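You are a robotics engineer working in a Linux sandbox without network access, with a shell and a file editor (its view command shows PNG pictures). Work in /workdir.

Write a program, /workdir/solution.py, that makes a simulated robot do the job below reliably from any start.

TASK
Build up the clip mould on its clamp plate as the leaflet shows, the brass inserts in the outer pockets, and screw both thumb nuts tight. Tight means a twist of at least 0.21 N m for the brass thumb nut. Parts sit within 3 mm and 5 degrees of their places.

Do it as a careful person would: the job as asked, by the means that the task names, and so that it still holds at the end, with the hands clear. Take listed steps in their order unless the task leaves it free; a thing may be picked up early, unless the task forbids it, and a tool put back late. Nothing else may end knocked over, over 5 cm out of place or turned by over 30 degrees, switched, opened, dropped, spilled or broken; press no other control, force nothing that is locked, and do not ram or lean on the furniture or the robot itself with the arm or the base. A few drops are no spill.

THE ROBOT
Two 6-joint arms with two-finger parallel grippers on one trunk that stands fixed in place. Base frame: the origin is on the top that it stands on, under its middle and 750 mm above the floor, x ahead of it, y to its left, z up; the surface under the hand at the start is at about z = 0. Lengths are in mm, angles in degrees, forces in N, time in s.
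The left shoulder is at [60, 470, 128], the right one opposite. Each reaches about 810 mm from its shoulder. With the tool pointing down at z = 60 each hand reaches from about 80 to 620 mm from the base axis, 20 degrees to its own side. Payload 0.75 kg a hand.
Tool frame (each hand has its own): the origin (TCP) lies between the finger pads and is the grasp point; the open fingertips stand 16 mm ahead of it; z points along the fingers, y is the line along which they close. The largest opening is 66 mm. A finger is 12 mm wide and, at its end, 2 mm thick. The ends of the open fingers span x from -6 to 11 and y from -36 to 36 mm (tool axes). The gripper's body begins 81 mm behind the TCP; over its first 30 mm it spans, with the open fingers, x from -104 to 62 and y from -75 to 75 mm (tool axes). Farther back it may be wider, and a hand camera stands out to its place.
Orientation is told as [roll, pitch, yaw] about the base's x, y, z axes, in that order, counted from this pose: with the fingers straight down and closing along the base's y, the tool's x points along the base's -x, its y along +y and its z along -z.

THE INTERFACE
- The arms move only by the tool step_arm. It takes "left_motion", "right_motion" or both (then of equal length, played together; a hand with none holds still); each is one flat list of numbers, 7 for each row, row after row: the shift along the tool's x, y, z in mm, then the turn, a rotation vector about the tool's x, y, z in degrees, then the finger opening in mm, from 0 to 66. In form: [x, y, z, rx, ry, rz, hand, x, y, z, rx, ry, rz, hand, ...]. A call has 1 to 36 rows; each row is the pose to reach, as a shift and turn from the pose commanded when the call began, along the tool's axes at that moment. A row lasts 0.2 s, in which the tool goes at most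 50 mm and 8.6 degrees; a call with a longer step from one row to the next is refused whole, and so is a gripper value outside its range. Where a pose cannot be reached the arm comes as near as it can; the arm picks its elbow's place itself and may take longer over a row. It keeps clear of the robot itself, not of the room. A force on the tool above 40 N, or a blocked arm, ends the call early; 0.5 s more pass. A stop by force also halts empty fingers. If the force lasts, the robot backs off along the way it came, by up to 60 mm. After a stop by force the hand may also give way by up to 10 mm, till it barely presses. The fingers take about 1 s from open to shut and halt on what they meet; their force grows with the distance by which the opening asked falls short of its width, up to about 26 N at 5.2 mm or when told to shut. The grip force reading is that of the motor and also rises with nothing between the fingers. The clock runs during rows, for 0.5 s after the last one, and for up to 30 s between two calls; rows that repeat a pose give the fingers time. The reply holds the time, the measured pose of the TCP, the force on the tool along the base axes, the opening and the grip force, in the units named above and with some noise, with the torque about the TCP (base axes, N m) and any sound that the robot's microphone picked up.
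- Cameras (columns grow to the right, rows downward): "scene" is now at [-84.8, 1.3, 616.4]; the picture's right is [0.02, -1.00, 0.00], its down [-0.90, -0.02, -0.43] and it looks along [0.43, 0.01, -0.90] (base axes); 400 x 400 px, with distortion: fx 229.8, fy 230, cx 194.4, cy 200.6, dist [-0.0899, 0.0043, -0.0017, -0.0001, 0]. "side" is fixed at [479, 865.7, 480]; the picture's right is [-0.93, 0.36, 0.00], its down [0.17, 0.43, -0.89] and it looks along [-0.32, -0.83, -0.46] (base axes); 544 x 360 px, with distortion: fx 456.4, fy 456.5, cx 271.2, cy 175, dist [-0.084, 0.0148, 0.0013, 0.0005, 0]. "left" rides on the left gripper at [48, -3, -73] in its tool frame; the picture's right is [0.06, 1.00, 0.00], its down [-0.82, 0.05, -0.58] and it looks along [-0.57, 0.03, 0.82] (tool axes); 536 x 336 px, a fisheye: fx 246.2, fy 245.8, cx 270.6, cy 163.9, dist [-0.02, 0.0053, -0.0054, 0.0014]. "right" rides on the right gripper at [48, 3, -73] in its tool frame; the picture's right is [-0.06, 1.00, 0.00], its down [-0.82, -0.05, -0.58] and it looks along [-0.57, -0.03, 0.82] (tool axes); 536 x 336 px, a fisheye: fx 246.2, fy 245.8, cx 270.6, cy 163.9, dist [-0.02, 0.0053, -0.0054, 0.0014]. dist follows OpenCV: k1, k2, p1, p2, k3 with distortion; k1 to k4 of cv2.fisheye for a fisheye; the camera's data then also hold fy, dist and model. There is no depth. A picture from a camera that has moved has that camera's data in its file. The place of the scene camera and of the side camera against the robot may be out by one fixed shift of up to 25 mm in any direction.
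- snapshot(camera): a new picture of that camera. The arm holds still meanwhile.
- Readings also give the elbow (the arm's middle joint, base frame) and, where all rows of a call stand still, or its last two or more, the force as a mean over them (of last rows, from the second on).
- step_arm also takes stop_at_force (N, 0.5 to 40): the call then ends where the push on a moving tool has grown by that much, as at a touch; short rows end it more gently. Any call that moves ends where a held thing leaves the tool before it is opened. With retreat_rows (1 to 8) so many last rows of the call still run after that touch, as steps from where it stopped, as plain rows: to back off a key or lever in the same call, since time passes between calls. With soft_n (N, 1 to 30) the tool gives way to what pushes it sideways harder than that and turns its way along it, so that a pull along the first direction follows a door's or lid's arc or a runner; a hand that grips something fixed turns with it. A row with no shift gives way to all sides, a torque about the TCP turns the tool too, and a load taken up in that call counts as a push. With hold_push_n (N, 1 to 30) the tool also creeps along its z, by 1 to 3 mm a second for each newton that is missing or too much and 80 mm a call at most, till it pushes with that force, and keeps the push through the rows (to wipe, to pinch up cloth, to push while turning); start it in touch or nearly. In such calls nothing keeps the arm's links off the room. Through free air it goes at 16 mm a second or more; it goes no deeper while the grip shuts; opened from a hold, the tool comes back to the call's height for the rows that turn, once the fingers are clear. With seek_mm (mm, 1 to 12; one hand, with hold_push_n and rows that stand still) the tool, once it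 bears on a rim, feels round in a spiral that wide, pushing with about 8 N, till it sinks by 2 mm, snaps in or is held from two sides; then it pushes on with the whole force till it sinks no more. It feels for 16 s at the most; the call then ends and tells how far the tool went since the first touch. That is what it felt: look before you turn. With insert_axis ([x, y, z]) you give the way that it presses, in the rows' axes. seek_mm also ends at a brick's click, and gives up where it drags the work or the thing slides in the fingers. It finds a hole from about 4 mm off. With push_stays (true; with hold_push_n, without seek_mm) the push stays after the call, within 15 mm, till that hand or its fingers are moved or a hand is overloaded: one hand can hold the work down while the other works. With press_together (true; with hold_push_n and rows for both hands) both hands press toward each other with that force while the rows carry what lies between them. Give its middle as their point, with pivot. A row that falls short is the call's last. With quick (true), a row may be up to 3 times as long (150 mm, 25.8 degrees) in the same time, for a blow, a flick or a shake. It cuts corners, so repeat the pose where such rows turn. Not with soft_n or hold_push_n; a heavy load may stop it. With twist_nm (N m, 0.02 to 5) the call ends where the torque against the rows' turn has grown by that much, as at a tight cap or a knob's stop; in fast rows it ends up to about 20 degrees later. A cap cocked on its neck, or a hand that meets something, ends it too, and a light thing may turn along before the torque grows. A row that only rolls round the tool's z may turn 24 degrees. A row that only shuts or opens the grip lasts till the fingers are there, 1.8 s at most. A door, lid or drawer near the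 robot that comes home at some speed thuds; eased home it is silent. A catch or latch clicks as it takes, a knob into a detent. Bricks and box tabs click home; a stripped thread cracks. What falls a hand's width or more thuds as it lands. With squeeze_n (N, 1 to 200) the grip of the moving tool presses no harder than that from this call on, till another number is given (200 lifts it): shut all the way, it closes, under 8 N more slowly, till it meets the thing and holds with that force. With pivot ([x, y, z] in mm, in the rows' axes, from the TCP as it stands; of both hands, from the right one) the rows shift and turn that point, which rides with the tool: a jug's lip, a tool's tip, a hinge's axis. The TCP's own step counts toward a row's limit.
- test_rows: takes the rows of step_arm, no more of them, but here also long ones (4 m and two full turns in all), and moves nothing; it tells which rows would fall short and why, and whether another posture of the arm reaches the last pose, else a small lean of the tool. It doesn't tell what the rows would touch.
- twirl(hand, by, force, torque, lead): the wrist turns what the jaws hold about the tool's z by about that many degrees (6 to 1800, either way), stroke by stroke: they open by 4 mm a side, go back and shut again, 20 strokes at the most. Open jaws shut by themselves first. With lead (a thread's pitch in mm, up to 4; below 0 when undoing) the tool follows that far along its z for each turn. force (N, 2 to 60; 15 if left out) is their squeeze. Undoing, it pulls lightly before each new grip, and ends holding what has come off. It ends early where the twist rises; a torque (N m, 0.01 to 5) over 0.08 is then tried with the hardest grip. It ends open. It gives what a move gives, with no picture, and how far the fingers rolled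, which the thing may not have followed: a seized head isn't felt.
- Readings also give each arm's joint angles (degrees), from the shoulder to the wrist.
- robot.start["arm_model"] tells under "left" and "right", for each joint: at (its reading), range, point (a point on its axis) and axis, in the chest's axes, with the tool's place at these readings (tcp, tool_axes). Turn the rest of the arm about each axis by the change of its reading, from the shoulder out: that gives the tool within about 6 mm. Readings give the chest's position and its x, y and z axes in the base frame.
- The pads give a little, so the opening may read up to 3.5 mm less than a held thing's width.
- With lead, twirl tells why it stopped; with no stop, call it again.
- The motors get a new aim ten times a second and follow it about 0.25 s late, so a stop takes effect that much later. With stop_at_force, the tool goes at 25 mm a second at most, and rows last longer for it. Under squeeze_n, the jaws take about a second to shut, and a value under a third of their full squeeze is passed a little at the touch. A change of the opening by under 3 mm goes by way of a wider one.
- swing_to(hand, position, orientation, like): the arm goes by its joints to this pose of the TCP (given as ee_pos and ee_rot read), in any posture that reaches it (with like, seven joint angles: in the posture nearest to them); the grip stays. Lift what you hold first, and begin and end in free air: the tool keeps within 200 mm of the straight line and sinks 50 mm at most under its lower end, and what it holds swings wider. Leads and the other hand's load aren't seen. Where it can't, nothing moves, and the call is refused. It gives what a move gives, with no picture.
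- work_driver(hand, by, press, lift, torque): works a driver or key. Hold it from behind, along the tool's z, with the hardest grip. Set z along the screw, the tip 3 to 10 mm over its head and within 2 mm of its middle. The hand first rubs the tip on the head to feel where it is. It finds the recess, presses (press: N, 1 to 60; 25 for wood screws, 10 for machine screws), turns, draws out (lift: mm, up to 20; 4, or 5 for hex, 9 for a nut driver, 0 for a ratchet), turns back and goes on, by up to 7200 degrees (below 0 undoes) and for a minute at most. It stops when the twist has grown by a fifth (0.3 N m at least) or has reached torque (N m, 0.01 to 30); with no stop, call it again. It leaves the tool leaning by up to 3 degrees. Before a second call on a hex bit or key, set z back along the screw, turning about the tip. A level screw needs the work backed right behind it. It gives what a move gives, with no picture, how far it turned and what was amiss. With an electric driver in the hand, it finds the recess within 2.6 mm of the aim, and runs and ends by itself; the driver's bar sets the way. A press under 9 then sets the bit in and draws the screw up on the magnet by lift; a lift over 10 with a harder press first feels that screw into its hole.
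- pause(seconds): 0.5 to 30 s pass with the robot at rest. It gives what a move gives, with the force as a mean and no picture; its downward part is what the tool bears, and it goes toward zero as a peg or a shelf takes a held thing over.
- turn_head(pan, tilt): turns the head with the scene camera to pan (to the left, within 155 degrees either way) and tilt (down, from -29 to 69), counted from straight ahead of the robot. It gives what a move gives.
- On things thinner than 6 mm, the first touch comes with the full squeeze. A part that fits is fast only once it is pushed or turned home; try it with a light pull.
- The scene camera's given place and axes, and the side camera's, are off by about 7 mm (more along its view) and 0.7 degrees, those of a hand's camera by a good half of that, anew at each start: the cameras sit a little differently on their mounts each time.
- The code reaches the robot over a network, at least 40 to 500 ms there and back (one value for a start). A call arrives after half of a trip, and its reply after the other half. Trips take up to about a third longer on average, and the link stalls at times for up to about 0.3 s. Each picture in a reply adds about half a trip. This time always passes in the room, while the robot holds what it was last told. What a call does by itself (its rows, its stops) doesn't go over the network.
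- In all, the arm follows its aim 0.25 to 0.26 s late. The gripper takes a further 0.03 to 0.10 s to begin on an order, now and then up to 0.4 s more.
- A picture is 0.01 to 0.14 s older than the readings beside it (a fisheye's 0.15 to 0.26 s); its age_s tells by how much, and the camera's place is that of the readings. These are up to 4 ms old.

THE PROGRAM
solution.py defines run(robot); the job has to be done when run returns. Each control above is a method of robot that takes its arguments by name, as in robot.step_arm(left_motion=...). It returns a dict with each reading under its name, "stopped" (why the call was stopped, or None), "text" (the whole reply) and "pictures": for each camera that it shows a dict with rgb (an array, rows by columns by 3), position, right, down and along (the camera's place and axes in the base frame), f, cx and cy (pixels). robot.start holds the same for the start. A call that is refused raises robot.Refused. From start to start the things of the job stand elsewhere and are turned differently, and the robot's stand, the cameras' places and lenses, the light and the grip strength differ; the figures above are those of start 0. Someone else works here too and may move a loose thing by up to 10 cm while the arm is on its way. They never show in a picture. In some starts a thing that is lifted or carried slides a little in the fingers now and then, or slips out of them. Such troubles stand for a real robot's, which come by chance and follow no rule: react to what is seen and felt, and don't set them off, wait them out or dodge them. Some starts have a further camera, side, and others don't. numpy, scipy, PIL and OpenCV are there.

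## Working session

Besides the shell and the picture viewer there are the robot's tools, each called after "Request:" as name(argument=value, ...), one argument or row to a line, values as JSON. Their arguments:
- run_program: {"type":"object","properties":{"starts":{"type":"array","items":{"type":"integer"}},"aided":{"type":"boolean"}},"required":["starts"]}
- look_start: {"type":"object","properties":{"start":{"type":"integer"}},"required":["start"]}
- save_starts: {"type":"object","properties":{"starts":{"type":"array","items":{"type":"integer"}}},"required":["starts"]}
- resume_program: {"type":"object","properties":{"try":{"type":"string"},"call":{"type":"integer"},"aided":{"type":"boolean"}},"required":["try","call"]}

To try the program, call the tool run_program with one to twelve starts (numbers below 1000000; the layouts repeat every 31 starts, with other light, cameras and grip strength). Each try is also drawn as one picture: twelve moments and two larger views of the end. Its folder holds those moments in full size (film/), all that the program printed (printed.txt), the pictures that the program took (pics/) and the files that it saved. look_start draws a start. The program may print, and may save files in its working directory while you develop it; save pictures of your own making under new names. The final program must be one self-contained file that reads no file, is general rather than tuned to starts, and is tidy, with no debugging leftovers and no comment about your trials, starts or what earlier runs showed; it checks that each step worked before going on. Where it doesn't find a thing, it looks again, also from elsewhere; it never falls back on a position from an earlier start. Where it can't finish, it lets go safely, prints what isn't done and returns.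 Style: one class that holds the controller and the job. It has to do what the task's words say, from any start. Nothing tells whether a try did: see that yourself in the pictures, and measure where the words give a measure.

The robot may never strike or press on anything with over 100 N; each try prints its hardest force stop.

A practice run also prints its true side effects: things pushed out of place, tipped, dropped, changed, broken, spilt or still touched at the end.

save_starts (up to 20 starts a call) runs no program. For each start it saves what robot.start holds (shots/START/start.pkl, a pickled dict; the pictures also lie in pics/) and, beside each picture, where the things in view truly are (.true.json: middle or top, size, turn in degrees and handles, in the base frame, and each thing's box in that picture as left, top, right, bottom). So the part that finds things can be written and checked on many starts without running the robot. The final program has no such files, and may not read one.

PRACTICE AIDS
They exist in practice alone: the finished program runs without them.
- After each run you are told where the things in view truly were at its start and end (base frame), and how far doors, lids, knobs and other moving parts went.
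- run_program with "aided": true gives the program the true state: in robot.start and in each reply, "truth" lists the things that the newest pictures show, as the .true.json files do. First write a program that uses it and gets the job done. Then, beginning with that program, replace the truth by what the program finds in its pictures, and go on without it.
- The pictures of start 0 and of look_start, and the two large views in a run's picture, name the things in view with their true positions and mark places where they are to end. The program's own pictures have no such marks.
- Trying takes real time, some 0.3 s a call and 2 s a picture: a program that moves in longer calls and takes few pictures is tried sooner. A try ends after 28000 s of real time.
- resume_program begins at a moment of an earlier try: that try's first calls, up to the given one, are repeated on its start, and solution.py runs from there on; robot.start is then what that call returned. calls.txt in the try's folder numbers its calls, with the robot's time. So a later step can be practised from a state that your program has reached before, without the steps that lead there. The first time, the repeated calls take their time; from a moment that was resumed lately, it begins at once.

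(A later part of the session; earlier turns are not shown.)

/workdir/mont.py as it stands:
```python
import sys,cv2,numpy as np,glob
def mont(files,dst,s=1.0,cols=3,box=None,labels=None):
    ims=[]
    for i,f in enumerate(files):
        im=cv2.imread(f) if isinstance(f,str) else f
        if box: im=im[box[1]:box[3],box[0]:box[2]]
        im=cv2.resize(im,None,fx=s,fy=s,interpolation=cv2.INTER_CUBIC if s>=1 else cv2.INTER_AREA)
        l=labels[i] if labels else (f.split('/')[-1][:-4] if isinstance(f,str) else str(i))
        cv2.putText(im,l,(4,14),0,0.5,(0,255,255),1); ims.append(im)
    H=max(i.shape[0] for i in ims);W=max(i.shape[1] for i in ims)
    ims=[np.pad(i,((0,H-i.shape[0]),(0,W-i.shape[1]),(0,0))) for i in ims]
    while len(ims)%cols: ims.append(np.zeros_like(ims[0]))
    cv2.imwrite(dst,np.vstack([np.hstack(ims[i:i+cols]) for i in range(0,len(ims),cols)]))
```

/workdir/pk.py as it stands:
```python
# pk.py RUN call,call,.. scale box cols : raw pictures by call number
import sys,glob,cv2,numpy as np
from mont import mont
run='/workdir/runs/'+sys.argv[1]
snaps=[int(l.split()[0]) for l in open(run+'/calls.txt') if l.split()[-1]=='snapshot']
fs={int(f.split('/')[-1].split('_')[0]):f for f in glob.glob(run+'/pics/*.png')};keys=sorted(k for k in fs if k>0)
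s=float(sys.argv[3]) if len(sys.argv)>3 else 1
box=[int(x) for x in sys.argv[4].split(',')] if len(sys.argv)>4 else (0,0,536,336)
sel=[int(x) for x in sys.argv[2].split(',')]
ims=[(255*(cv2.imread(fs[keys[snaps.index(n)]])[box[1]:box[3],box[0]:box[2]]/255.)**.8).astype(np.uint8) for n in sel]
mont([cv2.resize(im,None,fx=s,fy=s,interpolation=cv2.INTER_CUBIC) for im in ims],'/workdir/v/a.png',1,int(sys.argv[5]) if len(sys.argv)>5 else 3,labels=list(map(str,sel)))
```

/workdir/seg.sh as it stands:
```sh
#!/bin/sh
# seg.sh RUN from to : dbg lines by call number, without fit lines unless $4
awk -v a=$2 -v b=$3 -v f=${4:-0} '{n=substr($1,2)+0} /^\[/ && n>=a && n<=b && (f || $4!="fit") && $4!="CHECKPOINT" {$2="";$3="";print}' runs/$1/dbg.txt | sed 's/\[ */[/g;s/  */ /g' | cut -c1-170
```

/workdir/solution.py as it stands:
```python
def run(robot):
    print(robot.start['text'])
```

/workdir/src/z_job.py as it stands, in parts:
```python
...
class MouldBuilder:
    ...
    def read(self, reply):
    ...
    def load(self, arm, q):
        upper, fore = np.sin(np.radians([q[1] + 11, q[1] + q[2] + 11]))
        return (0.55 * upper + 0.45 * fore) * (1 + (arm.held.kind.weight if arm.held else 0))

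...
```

Request:
resume_program(
  try="029_start106",
  call=303,
)

```text
start 106: the program ran to its end; ended at 641 s after 0 calls; force stops 0; side effects: none; picture: runs/030_start106/film.png
truly, at the start (base frame, mm): blue spacer block middle [309.0, 17.0, 17.0], turned 26.0 degrees; yellow return spring middle [111.0, 47.0, 12.0], turned 5.0 degrees; thick black washer middle [354.0, -161.0, 16.0], turned -67.0 degrees; blue spacer block middle [57.0, 203.0, 17.0], turned 151.0 degrees; yellow return spring middle [311.0, 146.0, 12.0], turned 166.0 degrees; thick black washer middle [394.0, -257.0, 16.0], turned -67.0 degrees; red ejector plate middle [255.0, 284.0, 29.0], turned -15.0 degrees; pocketed core plate middle [406.0, 291.0, 9.0], turned -87.0 degrees; brass core insert middle [278.0, -173.0, 8.0], turned -137.0 degrees; black core insert middle [314.0, -78.0, 8.0], turned -131.0 degrees; black core insert middle [172.0, -258.0, 8.0], turned -69.0 degrees; brass core insert middle [287.0, -227.0, 8.0], turned -104.0 degrees; cavity cover plate middle [411.0, -24.0, 11.0], turned -78.0 degrees; copper sprue bush middle [136.0, -167.0, 12.0], turned 64.0 degrees; steel locating ring middle [370.0, -420.0, 5.0], turned 29.0 degrees; brass thumb nut middle [196.0, -327.0, 9.0], turned 168.0 degrees
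truly, at the end (base frame, mm): blue spacer block middle [215.0, 66.0, 33.0], turned 90.0 degrees; yellow return spring middle [236.0, 0.0, 38.0], turned -70.0 degrees; thick black washer middle [354.0, -161.0, 16.0], turned -67.0 degrees; blue spacer block middle [215.0, -66.0, 33.0], turned -90.0 degrees; yellow return spring middle [196.0, -1.0, 38.0], turned 46.0 degrees; thick black washer middle [394.0, -257.0, 16.0], turned -67.0 degrees; red ejector plate middle [215.0, 0.0, 45.0], turned -90.0 degrees; pocketed core plate middle [215.0, 0.0, 59.0], turned -90.0 degrees; brass core insert middle [215.0, -41.0, 68.0], turned -90.0 degrees; black core insert middle [215.0, 17.0, 68.0], turned -90.0 degrees; black core insert middle [215.0, -17.0, 68.0], turned -90.0 degrees; brass core insert middle [215.0, 41.0, 68.0], turned -90.0 degrees; cavity cover plate middle [355.0, 63.0, 11.0], turned -36.0 degrees; copper sprue bush middle [136.0, -167.0, 12.0], turned 64.0 degrees; steel locating ring middle [370.0, -420.0, 5.0], turned 29.0 degrees; brass thumb nut middle [196.0, -327.0, 9.0], turned 168.0 degrees
clock: 640.8
left_ee_pos: [229.1, 443.2, 280.9]
left_ee_rot: [-3.2, -1.1, -2.6]
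left_force: [0.1, 0.3, 0.1]
left_ft_torque: [-0.02, 0.03, 0.0]
left_opening: 66.1
left_grip_force: 0.2
left_joint angles: [5.4, -35.3, 0.0, 111.2, 3.2, 102.8, 3.5]
left_elbow: [-63.9, 482.0, 407.0]
right_ee_pos: [292.5, 6.4, 181.9]
right_ee_rot: [5.2, -2.5, -7.5]
right_force: [-6.1, -12.8, -6.5]
right_ft_torque: [0.17, -0.05, 0.02]
right_opening: 0.0
right_grip_force: 25.0
right_joint angles: [64.2, 32.7, 0.0, 51.2, -0.7, 90.5, 71.5]
right_elbow: [152.0, -279.0, 347.9]
right joints allow a turn about the tool's z of: [100.0, -240.0]
chest position: [-0.0, -0.1, 128.0]
chest axes: [[1.0, 0.0, 0.0], [0.0, 1.0, 0.0], [0.0, 0.0, 1.0]]
head pan, tilt: [0.0, 60.0]
stopped in row 28 (right hand): the held thing left the tool; the commanded pose is now the measured one
```

```bash
cd /workdir && cp old/clean_029.py solution.py && cat > st5.py <<'E'
import glob,re,cv2,numpy as np,sys
from mont import mont
ims={};
for run in sorted(glob.glob('runs/028_*'))+['runs/023_start13','runs/023_start15','runs/027_start7']:
    snaps=[int(l.split()[0]) for l in open(run+'/calls.txt') if l.split()[-1]=='snapshot']
    fs={int(f.split('/')[-1].split('_')[0]):f for f in glob.glob(run+'/pics/*.png')};keys=sorted(k for k in fs if k>0)
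    L=[l for l in open(run+'/dbg.txt') if l.startswith('[')]
    part=None;pend=False
    for l in L:
        n=int(l.split()[0][1:])
        if '=====' in l: part=l.split('=====')[1].strip()
        if 'DROPPED' in l or 'left the tool' in l: pend=True
        if pend and 'gripping at' in l:
            s=[k for k in snaps if k<=n][-1]
            im=cv2.imread(fs[keys[snaps.index(s)]])[40:200,190:350]
            ims.setdefault(part,[]).append(((255*(im/255.)**.8).astype(np.uint8),f'{run[6:8]}_{run.split("start")[1]}:{s}'));pend=False
allv=[x for p in ims for x in ims[p]]
print({p:len(v) for p,v in ims.items()})
mont([a for a,b in allv],'v/a.png',1,10,labels=[b for a,b in allv])
E
python st5.py
```

```text
{'spacer': 10, 'spring': 10, 'black insert': 14, 'sprue bush': 4, 'core plate': 3, 'brass insert': 10, 'locating ring': 6, 'washer': 4, 'thumb nut': 6, 'ejector plate': 3, 'cover plate': 3}
```

View /workdir/v/a.png

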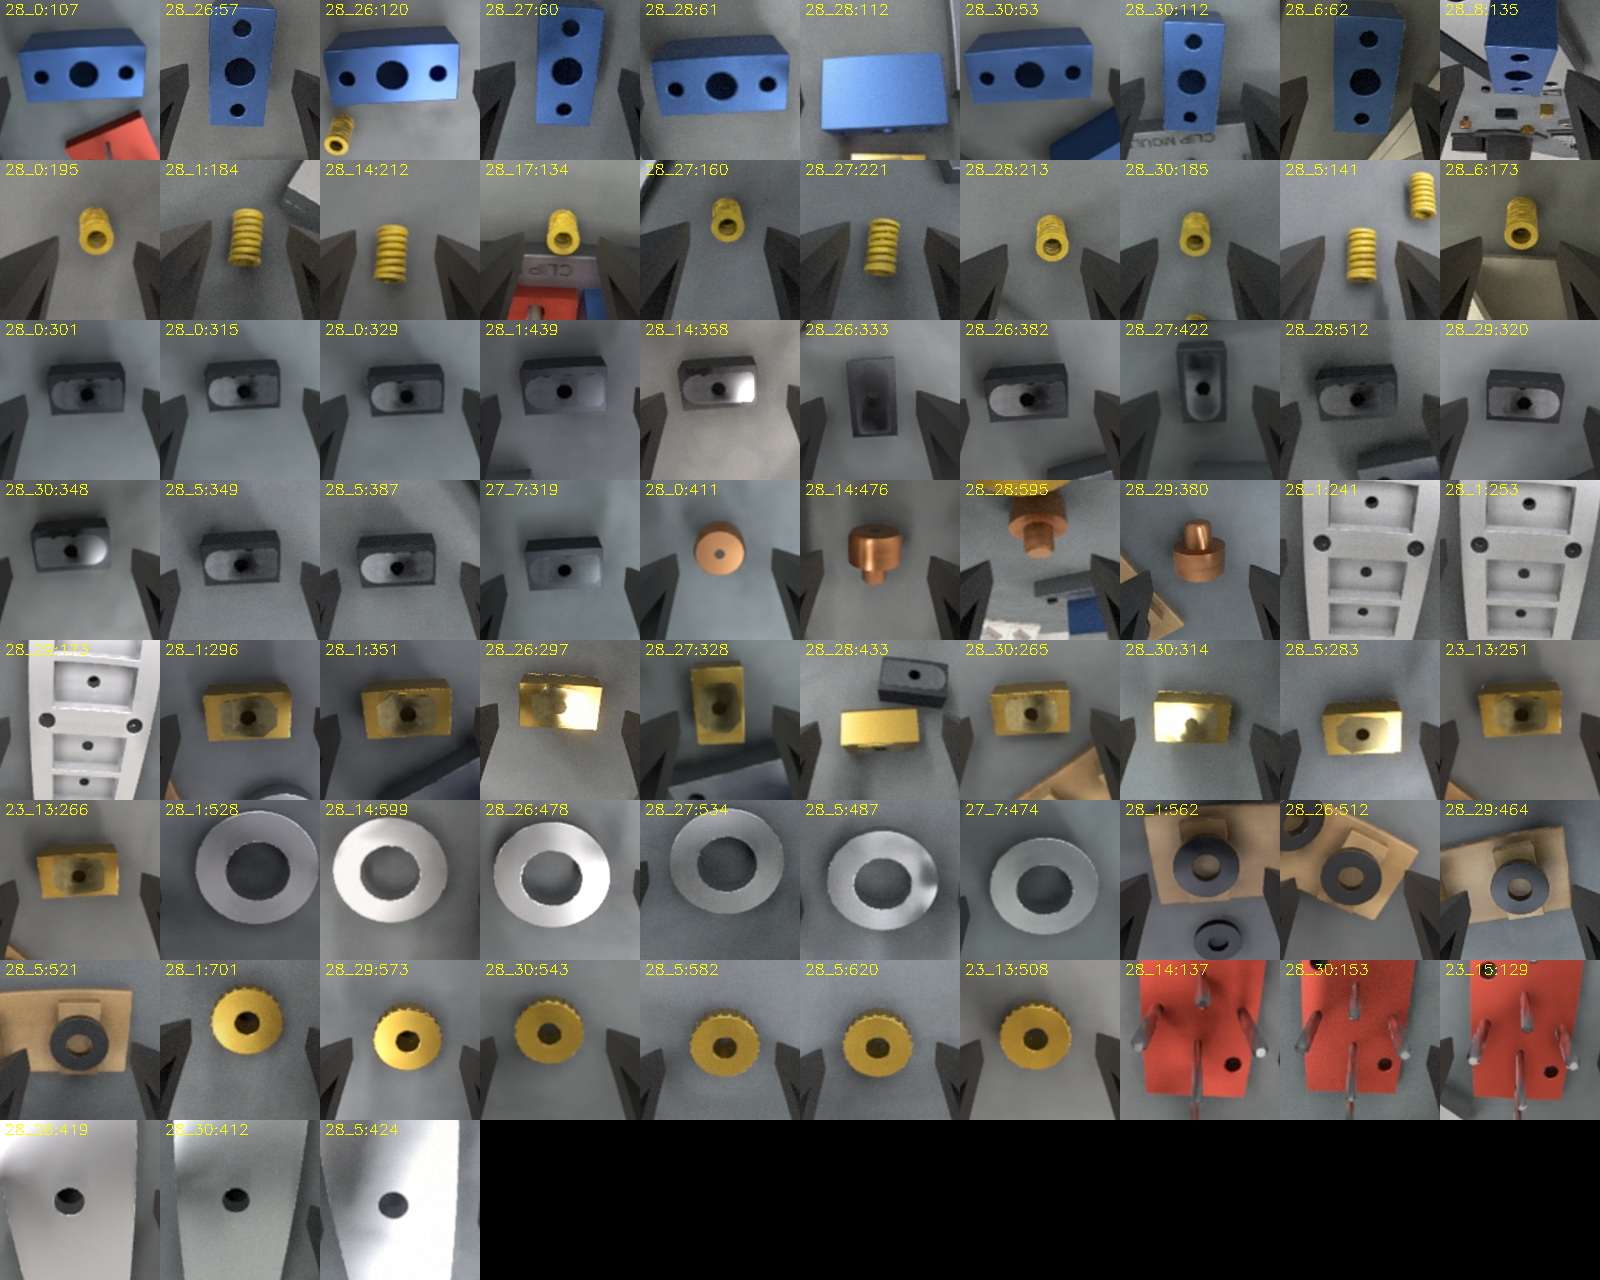

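```bash
cd /workdir && cat > st6.py <<'E'
import glob,re,cv2,numpy as np,sys
from mont import mont
out=[];lab=[]
for r in ('028_start26','028_start6','028_start8','028_start17','028_start0'):
    run='runs/'+r
    snaps=[int(l.split()[0]) for l in open(run+'/calls.txt') if l.split()[-1]=='snapshot']
    fs={int(f.split('/')[-1].split('_')[0]):f for f in glob.glob(run+'/pics/*.png')};keys=sorted(k for k in fs if k>0)
    L=[l for l in open(run+'/dbg.txt') if l.startswith('[')]
    last=max(int(l.split()[0][1:]) for l in L if 'inspect' in l or 'DROPPED' in l)
    sel=[k for k in snaps if k>last][:3]
    print(r,last,sel)
    for s in sel: out.append((255*(cv2.imread(fs[keys[snaps.index(s)]])/255.)**.8).astype(np.uint8));lab.append(f'{r}:{s}')
mont(out,'v/a.png',1,3,labels=lab)
E
python st6.py; ./seg.sh 028_start14 484 560 | head -50; echo; ./seg.sh 028_start28 535 612 | head -70
```

```text
028_start26 531 [533, 536, 538]
028_start6 190 [192, 194, 196]
028_start8 71 [76, 78, 80]
028_start17 150 [152, 154, 156]
028_start0 438 [443, 445, 447]
[484 set down [2.14 -0.07 0.11 0.11 -0.2 0.08]
[487 plan sprue bush left [360. 220.] cost 16.3 w 24.0 lean 45 turn 0 (0, 0, 78.5) q 1
[487 travel left [244. 287. 135.] room [-4, -4, -4]
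[490 plan sprue bush left [360. 221.] cost 16.3 w 24.0 lean 45 turn 0 (0, 0, 78.5) q 1
[493 gripping at [-1.36 -0.07 0.21 0.25 -0.2 -0.23]
[494 opening 22.6 24.0
[496 in hand [0.5 0.1 0. 0. 0.1 -0. ] 0.94 0.35 n 62 2
[496 held [-4.9 -0.04 29.91 -0.02 -45.3 0.05] seating 18.0 turn 210 best 4.7 left
[496 relay [12.15 340. 300. 330. ] 0
[499 in hand [0. 0. 0.1 0. -0. -0.1] 0.94 0.31 n 62 2
[500 NOTE left hand out of reach, approached as far as the arm can row 2 (row 2: the arm can't take that pose from this posture; short by 5.0 mm and 1.0 degrees)
[500 MISHAP RuntimeError('left hand out of reach, approached as far as the arm can')
[502 held [-4.92 -0.06 30. 0.03 -45.27 0.02] seating 17.9 turn 210 best 4.7 left
[502 relay [12.14 340. 300. 330. ] 0
[504 in hand [0. -0. -0.1 0.1 -0.1 -0.1] 0.94 0.36 n 63 2
[505 NOTE left hand out of reach, approached as far as the arm can row 2 (row 2: the arm can't take that pose from this posture; short by 6.0 mm and 1.0 degrees)
[505 MISHAP RuntimeError('left hand out of reach, approached as far as the arm can')
[507 held [-4.83 -0.05 29.96 0.17 -45.14 -0.07] seating 18.0 turn 210 best 4.7 left
[507 relay [12.11 340. 300. 330. ] 0
[509 in hand [-0. 0. 0.1 -0. 0.1 0. ] 0.94 0.34 n 62 2
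[510 NOTE left hand out of reach, approached as far as the arm can row 2 (row 2: the arm can't take that pose from this posture; short by 5.0 mm and 1.0 degrees)
[510 MISHAP RuntimeError('left hand out of reach, approached as far as the arm can')
[512 held [-4.96 -0.09 30. 0.13 -45.22 -0.05] seating 17.9 turn 210 best 4.7 left
[512 relay [12.13 340. 300. 330. ] 0
[514 in hand [-0. -0. -0. -0. -0. 0.] 0.94 0.31 n 62 2
[515 NOTE left hand out of reach, approached as far as the arm can row 2 (row 2: the arm can't take that pose from this posture; short by 6.0 mm and 2.0 degrees)
[515 MISHAP RuntimeError('left hand out of reach, approached as far as the arm can')
[517 held [-4.96 -0.08 29.98 0.1 -45.21 -0.02] seating 17.9 turn 210 best 4.7 left
[517 relay [12.13 340. 300. 330. ] 0
[519 in hand [-0. -0. 0.1 -0. 0. 0. ] 0.88 0.32 n 59 2
[520 NOTE left hand out of reach, approached as far as the arm can row 2 (row 2: the arm can't take that pose from this posture; short by 5.0 mm and 2.0 degrees)
[520 MISHAP RuntimeError('left hand out of reach, approached as far as the arm can')
[522 held [-5.05 -0.07 30. 0.07 -45.25 -0.01] seating 17.9 turn 210 best 4.7 left
[522 relay [12.14 340. 300. 330. ] 0
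[524 in hand [-0. 0. 0.1 -0. 0. 0.1] 0.92 0.33 n 62 2
[525 NOTE left hand out of reach, approached as far as the arm can row 2 (row 2: the arm can't take that pose from this posture; short by 5.0 mm and 1.0 degrees)
[525 MISHAP RuntimeError('left hand out of reach, approached as far as the arm can')
[527 held [-5.12 -0.07 30.02 0.01 -45.26 0.03] seating 17.8 turn 210 best 4.7 left
[527 relay [12.14 340. 300. 330. ] 0
[529 in hand [-0. -0. -0. -0. -0.1 0. ] 0.88 0.31 n 59 2
[530 NOTE left hand out of reach, approached as far as the arm can row 2 (row 2: the arm can't take that pose from this posture; short by 6.0 mm and 2.0 degrees)
[530 MISHAP RuntimeError('left hand out of reach, approached as far as the arm can')
[532 held [-5.12 -0.03 29.99 -0.01 -45.21 0.05] seating 17.9 turn 210 best 4.7 left
[532 relay [12.13 340. 300. 330. ] 0
[534 in hand [-0.1 0. 0.1 -0. 0.1 0.1] 0.93 0.35 n 62 2
[535 NOTE left hand out of reach, approached as far as the arm can row 2 (row 2: the arm can't take that pose from this posture; short by 6.0 mm and 1.0 degrees)
[535 MISHAP RuntimeError('left hand out of reach, approached as far as the arm can')
[537 held [-5.25 -0.06 30.03 -0.09 -45.26 0.09] seating 17.9 turn 210 best 4.7 left
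[537 relay [12.14 340. 300. 330. ] 0
[539 in hand [-0. -0.1 -0.1 0. -0.1 -0.1] 0.94 0.39 n 63 2

[545 gripping at [-0.45 1.1 -0.17 -0.47 -0.02 -0.01]
[546 opening 56.0 56.0
[548 in hand [0.7 0.1 -0.4 0.2 0. 0. ] 0.97 0.29 n 126 2
[548 held [3.96 -0.29 22.59 0.09 0.09 0.04] seating 0.9 turn 0 best 0.8 right
[549 STOPPED step_arm stopped in row 2 (right hand): the force on the tool passed its limit at 40 N (the readings are from after the stop); the commanded pose is now the 
[549 MISHAP RuntimeError('stopped in row 2 (right hand): the force on the tool passed its limit at 40 N (the readings are from after the stop); the commanded pose is now 
[551 held [3.96 -0.29 22.59 0.09 0.09 0.04] seating 0.9 turn 0 best 0.8 right
[553 in hand [0.1 -0.3 -0.2 0. 0.4 -0. ] 0.79 0.37 n 103 15
[553 seen 0.8426750489965177 [0.39 100.05 52.78 0.42 0.91 0.17]
[556 in hand [-0.1 0. 0.1 -0. 0.1 0. ] 0.90 0.34 n 117 2
[556 seen 0.0 [-0.49 -0.35 50.66 -0.07 0.24 0.11]
[556 settled [-0.49 -0.35 50.66 -0.07 0.24 0.11]
[557 at 44.300000000000026 [-0.94 0.01 40.37 -0.1 0.12 0.12]
[559 at 19.50000000000003 [0.21 -0.26 13.74 -0.05 0.17 0.12]
[560 at 8.000000000000028 [0.16 -0.21 1.21 -0.01 0.09 -0.01]
[561 down [0.31 -0.34 -0.07 -0.2 -0.32 -0. ]
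[562 in hand [0. 0. 0. 0. 0.2 -0. ] 0.94 0.41 n 110 1
[562 seen True [0.26 -0.3 -0.11 -0.25 -0.12 0.01]
[566 inspect cover plate 0.99 133 [0.2 -0.03 -0.61 -0.2 -0.16 0.19]
[566 ===== sprue bush
[566 plan sprue bush right [366. -283.] cost 0.0 w 24.0 lean 0 turn 30 (0, 0, 78.5) q 0
[568 plan sprue bush right [365. -282.] cost 0.0 w 24.0 lean 0 turn 30 (0, 0, 78.5) q 0
[572 gripping at [-0.99 -0.79 -0.16 0.18 0.12 -0.21]
[573 opening 22.8 24.0
[575 in hand [-0.1 -0.1 -0.9 -0.1 0.2 -0. ] 0.89 0.38 n 49 2
[575 held [3.73 0.01 29.13 -0.23 0.07 -0. ] seating 5.3 turn 330 best 4.7 left
[576 NOTE heard thud
[576 DROPPED sprue bush 8 [328. -74. 180.]
[576 MISHAP RuntimeError('dropped')
[590 plan sprue bush right [243. -213.] cost 41.3 w 24.0 lean 45 turn 60 (0, 0, 78.5) q 2
[593 plan sprue bush right [243. -213.] cost 41.3 w 24.0 lean 45 turn 60 (0, 0, 78.5) q 2
[597 gripping at [-0.32 0.07 0.61 -0.18 0.18 -0.08]
[598 opening 22.8 24.0
[600 in hand [-0.8 -0. 1.7 0. 0.3 -0. ] 0.74 0.35 n 40 2
[600 held [7.6 -0.09 6.04 -0.08 134.97 0.02] seating inf turn 0 best 4.7 left
[600 relay [23.42 320. -220. 210. ] 1
[600 MISHAP RuntimeError('a place is out of reach')
[602 NOTE right hand out of reach, approached as far as the arm can row 3 (row 3: the arm can't take that pose from this posture; short by 7.0 mm and 1.0 degrees)
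[602 MISHAP RuntimeError('right hand out of reach, approached as far as the arm can')
[604 held [7.6 -0.09 6.04 -0.08 134.97 0.02] seating inf turn 0 best 4.7 left
[604 relay [23.42 320. -220. 210. ] 1
[604 MISHAP RuntimeError('a place is out of reach')
[606 held [7.6 -0.09 6.04 -0.08 134.97 0.02] seating inf turn 0 best 4.7 left
[606 relay [23.42 320. -220. 210. ] 1
[606 MISHAP RuntimeError('a place is out of reach')
[608 held [7.6 -0.09 6.04 -0.08 134.97 0.02] seating inf turn 0 best 4.7 left
[608 relay [23.42 320. -220. 210. ] 1
[608 MISHAP RuntimeError('a place is out of reach')
[610 held [7.6 -0.09 6.04 -0.08 134.97 0.02] seating inf turn 0 best 4.7 left
[610 relay [23.42 320. -220. 210. ] 1
[610 MISHAP RuntimeError('a place is out of reach')
[612 held [7.6 -0.09 6.04 -0.08 134.97 0.02] seating inf turn 0 best 4.7 left
[612 relay [23.42 320. -220. 210. ] 1
[612 MISHAP RuntimeError('a place is out of reach')
```

View /workdir/v/a.png

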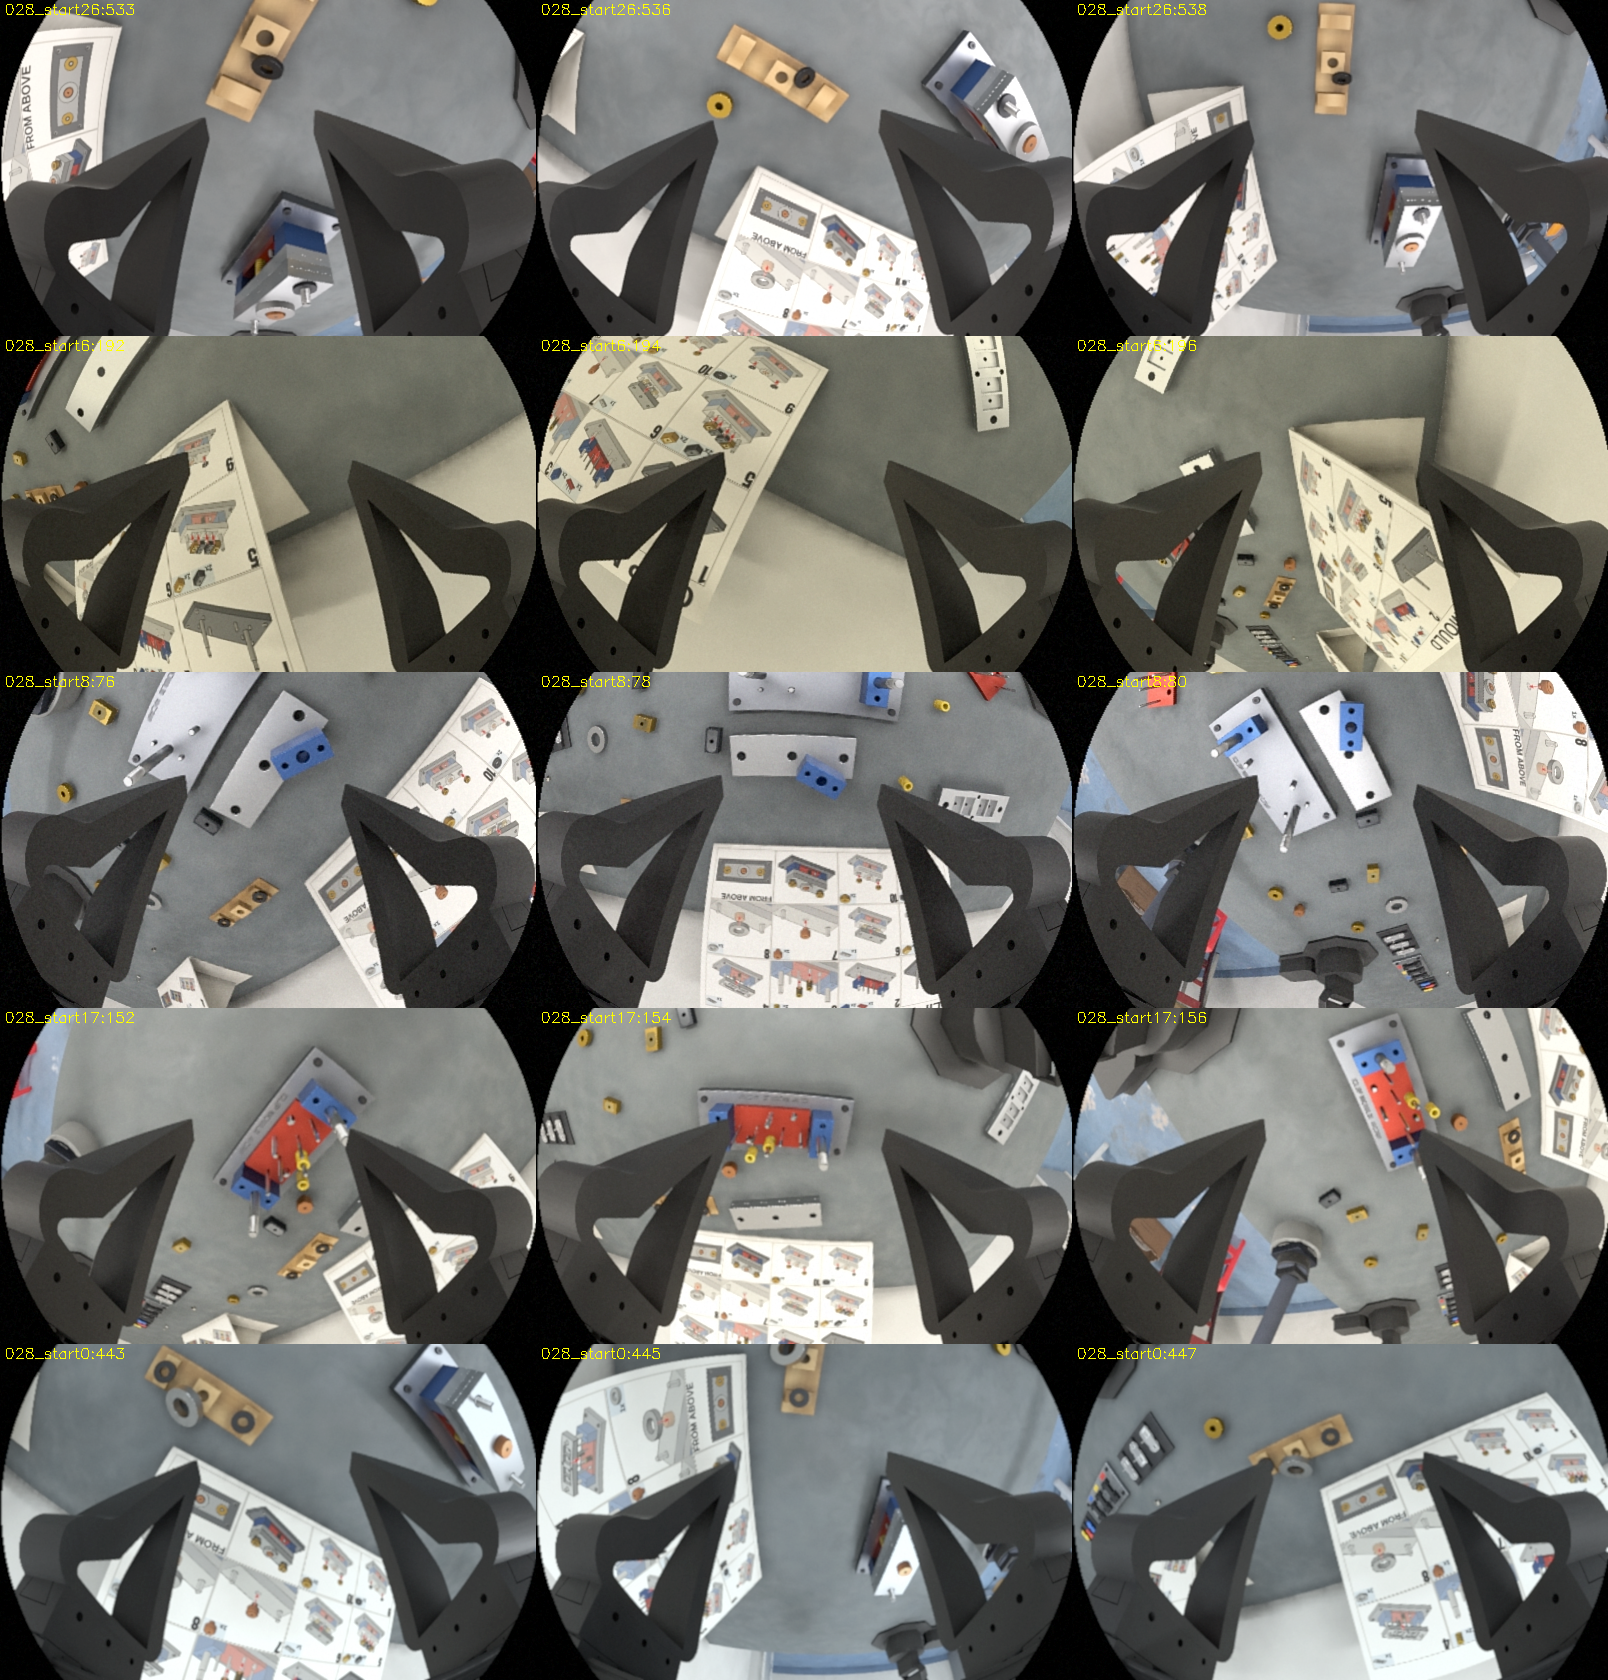

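```bash
cd /workdir && cat > st7.py <<'E'
import glob,pickle,re,numpy as np,sys
np.set_printoptions(precision=1,suppress=True,linewidth=200)
for d in sorted(glob.glob('runs/02*_*')):
    try: calls,_=pickle.load(open(d+'/log.pkl','rb'))
    except Exception as e: continue
    txt=open(d+'/dbg.txt').read().splitlines()
    for i,(n,kw,rep) in enumerate(calls):
        s=rep.get('stopped') or ''
        if s and 'left the tool' not in s:
            arm='left' if 'left hand' in s else 'right'
            part=[l.split('=====')[1] for l in txt if '=====' in l and int(l.split()[0][1:])<=i][-1:]
            prev=next((c[2] for c in calls[i-1::-1] if arm+'_ee_pos' in c[2]),None)
            print(d[5:],i,part,s[:110]);print('   from',np.round(prev[arm+'_ee_pos']),prev[arm+'_force'],prev[arm+'_joint angles'],'at',np.round(rep[arm+'_ee_pos']),rep[arm+'_force'])
            print(np.reshape(kw[arm+'_motion'],(-1,7))[:3])
E
python st7.py; python - <<'E'
import re
L=[l.split() for l in open('/workdir/runs/029_start107/calls.txt')]
t=0;s=''
for l in L:
    s+=(f' [{l[0]}]' if l[-1]=='snapshot' else f' {float(l[1])-t:.1f}');t=float(l[1])
print(s[:3500])
E
```

```text
021_start11 114 [' ejector plate'] stopped in row 4 (left hand): the force on the tool passed its limit at 53 N (the readings are from after the 
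   from [267. 199.  48.] [0.6, -2.0, 6.2] [51.1, 3.4, 0.0, 122.9, 3.9, 47.4, -47.1] at [266. 198.  47.] [0.2, -5.9, 2.5]
[[ 0.1 -0.1  4.4 -0.  -0.   0.1  0. ]
 [ 0.8 -0.5 10.1  0.  -0.   0.1  0. ]
 [ 1.6 -0.9 15.7  0.1 -0.1  0.1  0. ]]
022_start7 349 [' brass insert'] stopped in row 3 (right hand): the force on the tool passed its limit at 48 N (the readings are from after the
   from [  86. -124.   30.] [-0.1, -4.2, 12.0] [84.5, -1.7, 0.0, 148.8, -12.8, -9.4, 10.1] at [  88. -146.   22.] [-0.4, 1.2, 1.4]
[[ 24.3  -3.5  -1.4   1.    7.   -0.1   0. ]
 [ 48.2  -6.9  -5.8   2.1  13.9  -0.1   0. ]
 [ 71.4 -10.3 -13.1   3.1  20.9  -0.2   0. ]]
027_start25 330 [' cover plate'] stopped in row 5 (left hand): the arm was blocked; the commanded pose is now the measured one
   from [421.  29.  53.] [3.8, -4.4, -7.9] [50.2, 50.2, 0.0, 44.0, 1.4, 85.1, -87.5] at [420.  32.  92.] [2.2, -3.7, -1.7]
[[  0.3  -3.1 -27.2  -1.1  -0.   -0.1   0. ]
 [  0.9  -0.5 -60.8  -3.8  -0.2  -0.2   0. ]
 [  0.4  -0.7 -90.7  -5.8  -0.3  -0.1   0. ]]
028_start1 469 [' cover plate'] stopped in row 2 (left hand): the force on the tool passed its limit at 40 N (the readings are from after the 
   from [423.   7.  26.] [11.0, -13.3, -12.2] [52.1, 58.6, 0.0, 32.9, -0.4, 88.1, -11.5] at [421.   8.  24.] [-13.7, 15.6, -4.5]
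[[  4.7   0.5  -8.1  -0.1  -0.4  -0.1   0. ]
 [  4.3   0.7 -22.3  -0.3  -1.6  -0.1   0. ]
 [  4.3   0.9 -36.4  -0.6  -2.9  -0.1   0. ]]
028_start28 548 [' cover plate'] stopped in row 2 (right hand): the force on the tool passed its limit at 40 N (the readings are from after the
   from [424. -21.  32.] [24.7, 29.8, -5.7] [50.3, 57.6, 0.0, 33.7, 1.8, 90.7, 99.8] at [422. -24.  27.] [-13.6, -17.4, -5.8]
[[  1.5  -3.9 -14.9  -1.3   0.1   0.1   0. ]
 [  1.9  -4.3 -28.2  -2.6   0.3   0.    0. ]
 [  2.2  -5.1 -41.5  -3.8   0.6   0.    0. ]]
 3.4 4.3 1.3 [4] 7.5 [6] 4.8 [8] 6.1 [10] 6.9 4.5 [13] 4.9 [15] 6.1 [17] 6.1 [19] 7.7 [21] 7.4 [23] 8.1 [25] 8.8 [27] 8.1 [29] 7.3 [31] 9.1 5.5 [34] 6.4 [36] 7.0 [38] 7.6 [40] 8.4 [42] 7.6 [44] 11.4 2.0 [47] 6.6 [49] 2.1 1.0 2.0 2.0 [54] 4.8 [56] 2.1 [58] 1.3 1.1 1.8 1.8 1.9 2.8 1.6 1.4 [67] 1.4 1.5 2.8 [71] 8.7 4.8 [74] 5.7 [76] 1.3 1.0 1.9 1.2 1.0 1.1 1.6 2.1 [85] 8.5 8.0 3.3 [89] 2.3 [91] 1.2 1.2 1.1 2.0 6.8 1.7 1.6 2.8 1.9 1.6 [102] 1.5 1.4 2.9 [106] 7.7 [108] 8.1 [110] 2.3 1.9 2.0 [114] 7.1 [116] 2.6 2.2 [119] 1.4 1.0 1.3 1.8 1.8 [125] 1.5 1.4 3.0 [129] 5.8 [131] 8.4 [133] 1.9 1.0 1.6 2.0 [138] 5.8 [140] 2.2 [142] 2.4 2.8 [145] 1.5 1.5 2.8 [149] 5.3 [151] 6.6 [153] 1.9 1.8 2.0 [157] 6.1 [159] 2.0 [161] 2.3 2.8 [164] 1.5 1.8 2.8 [168] 6.4 [170] 7.3 [172] 2.0 1.1 1.4 2.2 [177] 8.4 1.4 [180] 2.6 1.8 [183] 1.3 1.2 1.0 2.0 1.9 1.8 1.4 1.9 1.8 1.8 [194] 1.5 1.4 2.6 [198] 5.0 5.3 [201] 6.1 [203] 1.8 1.0 1.6 2.1 [208] 5.4 [210] 2.2 [212] 1.5 1.1 1.8 1.6 6.9 1.4 [219] 1.6 1.8 2.4 [223] 6.0 [225] 7.2 [227] 1.8 1.6 2.0 [231] 7.0 [233] 2.7 2.0 1.3 1.4 3.2 5.2 5.4 [241] 6.5 [243] 1.8 1.6 2.1 [247] 4.6 [249] 2.1 [251] 2.4 1.6 1.6 [255] 1.5 1.4 2.4 [259] 5.1 3.9 [262] 6.5 [264] 1.8 1.0 1.1 1.4 2.0 [270] 7.2 [272] 2.0 [274] 1.3 1.0 1.9 1.6 6.9 1.4 [281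] 1.5 1.4 2.4 [285] 6.3 2.8 [288] 5.1 [290] 1.8 1.6 2.1 [294] 5.7 [296] 2.7 2.0 1.2 1.9 3.2 5.2 5.5 [304] 6.1 [306] 1.9 1.0 1.6 2.1 [311] 4.2 [313] 2.4 [315] 2.1 1.7 1.6 [319] 1.6 1.4 2.4 [323] 3.5 [325] 6.9 [327] 2.0 2.0 2.2 [331] 7.0 [333] 3.7 1.9 [336] 2.3 1.8 1.8 2.1 1.6 [342] 1.4 1.5 2.2 [346] 5.7 5.9 [349] 5.1 [351] 1.9 1.4 2.0 [355] 6.5 2.2 [358] 2.1 [360] 1.4 1.0 2.2 6.9 1.6 [366] 1.5 2.2 2.1 [370] 5.8 5.1 [373] 3.1 [375] 1.9 1.0 2.2 2.0 [380] 4.2 [382] 2.2 [384] 2.4 1.8 [387] 1.6 1.4 2.1 [391] 5.3 5.0 [394] 4.4 [396] 1.9 1.4 2.0 [400] 5.5 [402] 2.0 [404] 2.4 2.0 [407] 1.7 1.5 2.0 [411] 4.2 [413] 3.4 [415] 1.9 1.6 2.1 [419] 6.9 [421] 2.6 2.0 1.3 1.8 3.2 5.4 5.3 [429] 3.0 [431] 1.2 1.4 1.0 1.6 2.1 [437] 4.3 [439] 2.5 [441] 1.4 2.0 2.0 [445] 1.5 1.9 2.1 [449] 5.1 4.5 [452] 3.7 [454] 1.8 1.5 2.0 [458] 5.6 [460] 2.2 [462] 2.2 1.7 [465] 1.5 1.4 2.0 [469] 4.4 [471] 3.2 [473] 1.8 1.6 2.0 [477] 7.5 [479] 2.7 2.1 1.3 1.4 3.3 5.4 5.2 [487] 2.7 [489] 1.8 1.1 1.6 2.0 [494] 4.2 [496] 2.4 [498] 2.4 1.6 [501] 1.5 1.4 2.1 [505] 4.2 4.2 [508] 2.5 2.8 [511] 2.4 1.2 5.0 1.7 1.8 4.5 [518] 1.4 2.2 4.9 1.3 1.8 4.5 [525] 1.3 1.0 2.4 4.5 1.2 1.4 4.5 [533] 1.4 2.4 4.4 1.2 2.3 4.4 [540] 1.4 2.2 4.4 1.2 1.9 4.4 [547] 1.3 1.0 1.0 1.5 1.4 1.4 1.5 1.4 1.4 1.5 1.4 1.4 1.4 1.5 1.4 1.4 1.4 1.5 1.4 1.4 1.4 1.5 1.4 1.4 1.4 1.4 1.5 1.4 1.4 1.5 1.4 1.4 1.4 1.5 1.4 1.4 1.5 1.4 1.4 1.4 1.5 1.4 1.4 1.2 2.3 4.6 [594] 1.3 1.4 1.5 1.4 1.4 1.4 1.4 1.5 1.4 1.4 1.4 1.5 1.4 1.4 1.4 1.5 1.4 1.4 1.4 1.5 1.4 1.4 1.5 1.4 1.4 1.4 1.5 1.4 1.4 1.4 1.5 1.4 1.4 1.5 1.4 1.4 1.4 1.5 1.4 1.4 1.5 1.4 1.4 1.4 1.5 1.2 2.3 2.0 6.0 3.9 [645] 2.5 2.9 [648] 1.3 2.3 1.8 4.4 1.2 1.4 4.5 [656] 1.3 2.0 1.3 4.4 1.7 1.4 4.5 [664] 1.3 2.2 1.3 4.4 1.2 1.4 4.5 [672] 2.5 4.9 1.8 1.5 4.4 [678] 1.5 2.5 4.9 1.8 1.4 4.5 [685] 2.5 4.4 1.2 1.4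 4.5 [691] 1.3 1.0 1.0 1.1 2.4 4.4 1.3 1.5 4.4 [701] 1.4 1.0 2.0 2.5 1.7 2.0 2.3 [709] 2.5 2.8 [712] 1.2 1.1 1.4 1.4 1.4 1.5 1.4 1.4 1.4 1.5 1.4 1.4 1.4 1.5 1.2 1.4 2.1 5.1 1.7
```

```bash
cd /workdir; sed -n 698,716p runs/029_start107/calls.txt | tr '\n' ';'; python pk.py 029_start107 540,547,594,691,701,709,712 1.5 130,0,410,260 4
```

```text
698 1476.9 s step_arm;699 1478.4 s step_arm;700 1482.8 s step_arm;701 1483.1 s snapshot;702 1484.5 s step_arm;703 1485.5 s step_arm;704 1487.5 s step_arm;705 1490.0 s step_arm;706 1491.7 s step_arm;707 1493.7 s step_arm;708 1496.0 s step_arm;709 1496.3 s snapshot;710 1498.8 s step_arm;711 1501.6 s step_arm;712 1502.0 s snapshot;713 1503.2 s step_arm;714 1504.3 s step_arm;715 1505.7 s step_arm;716 1507.1 s step_arm;
```

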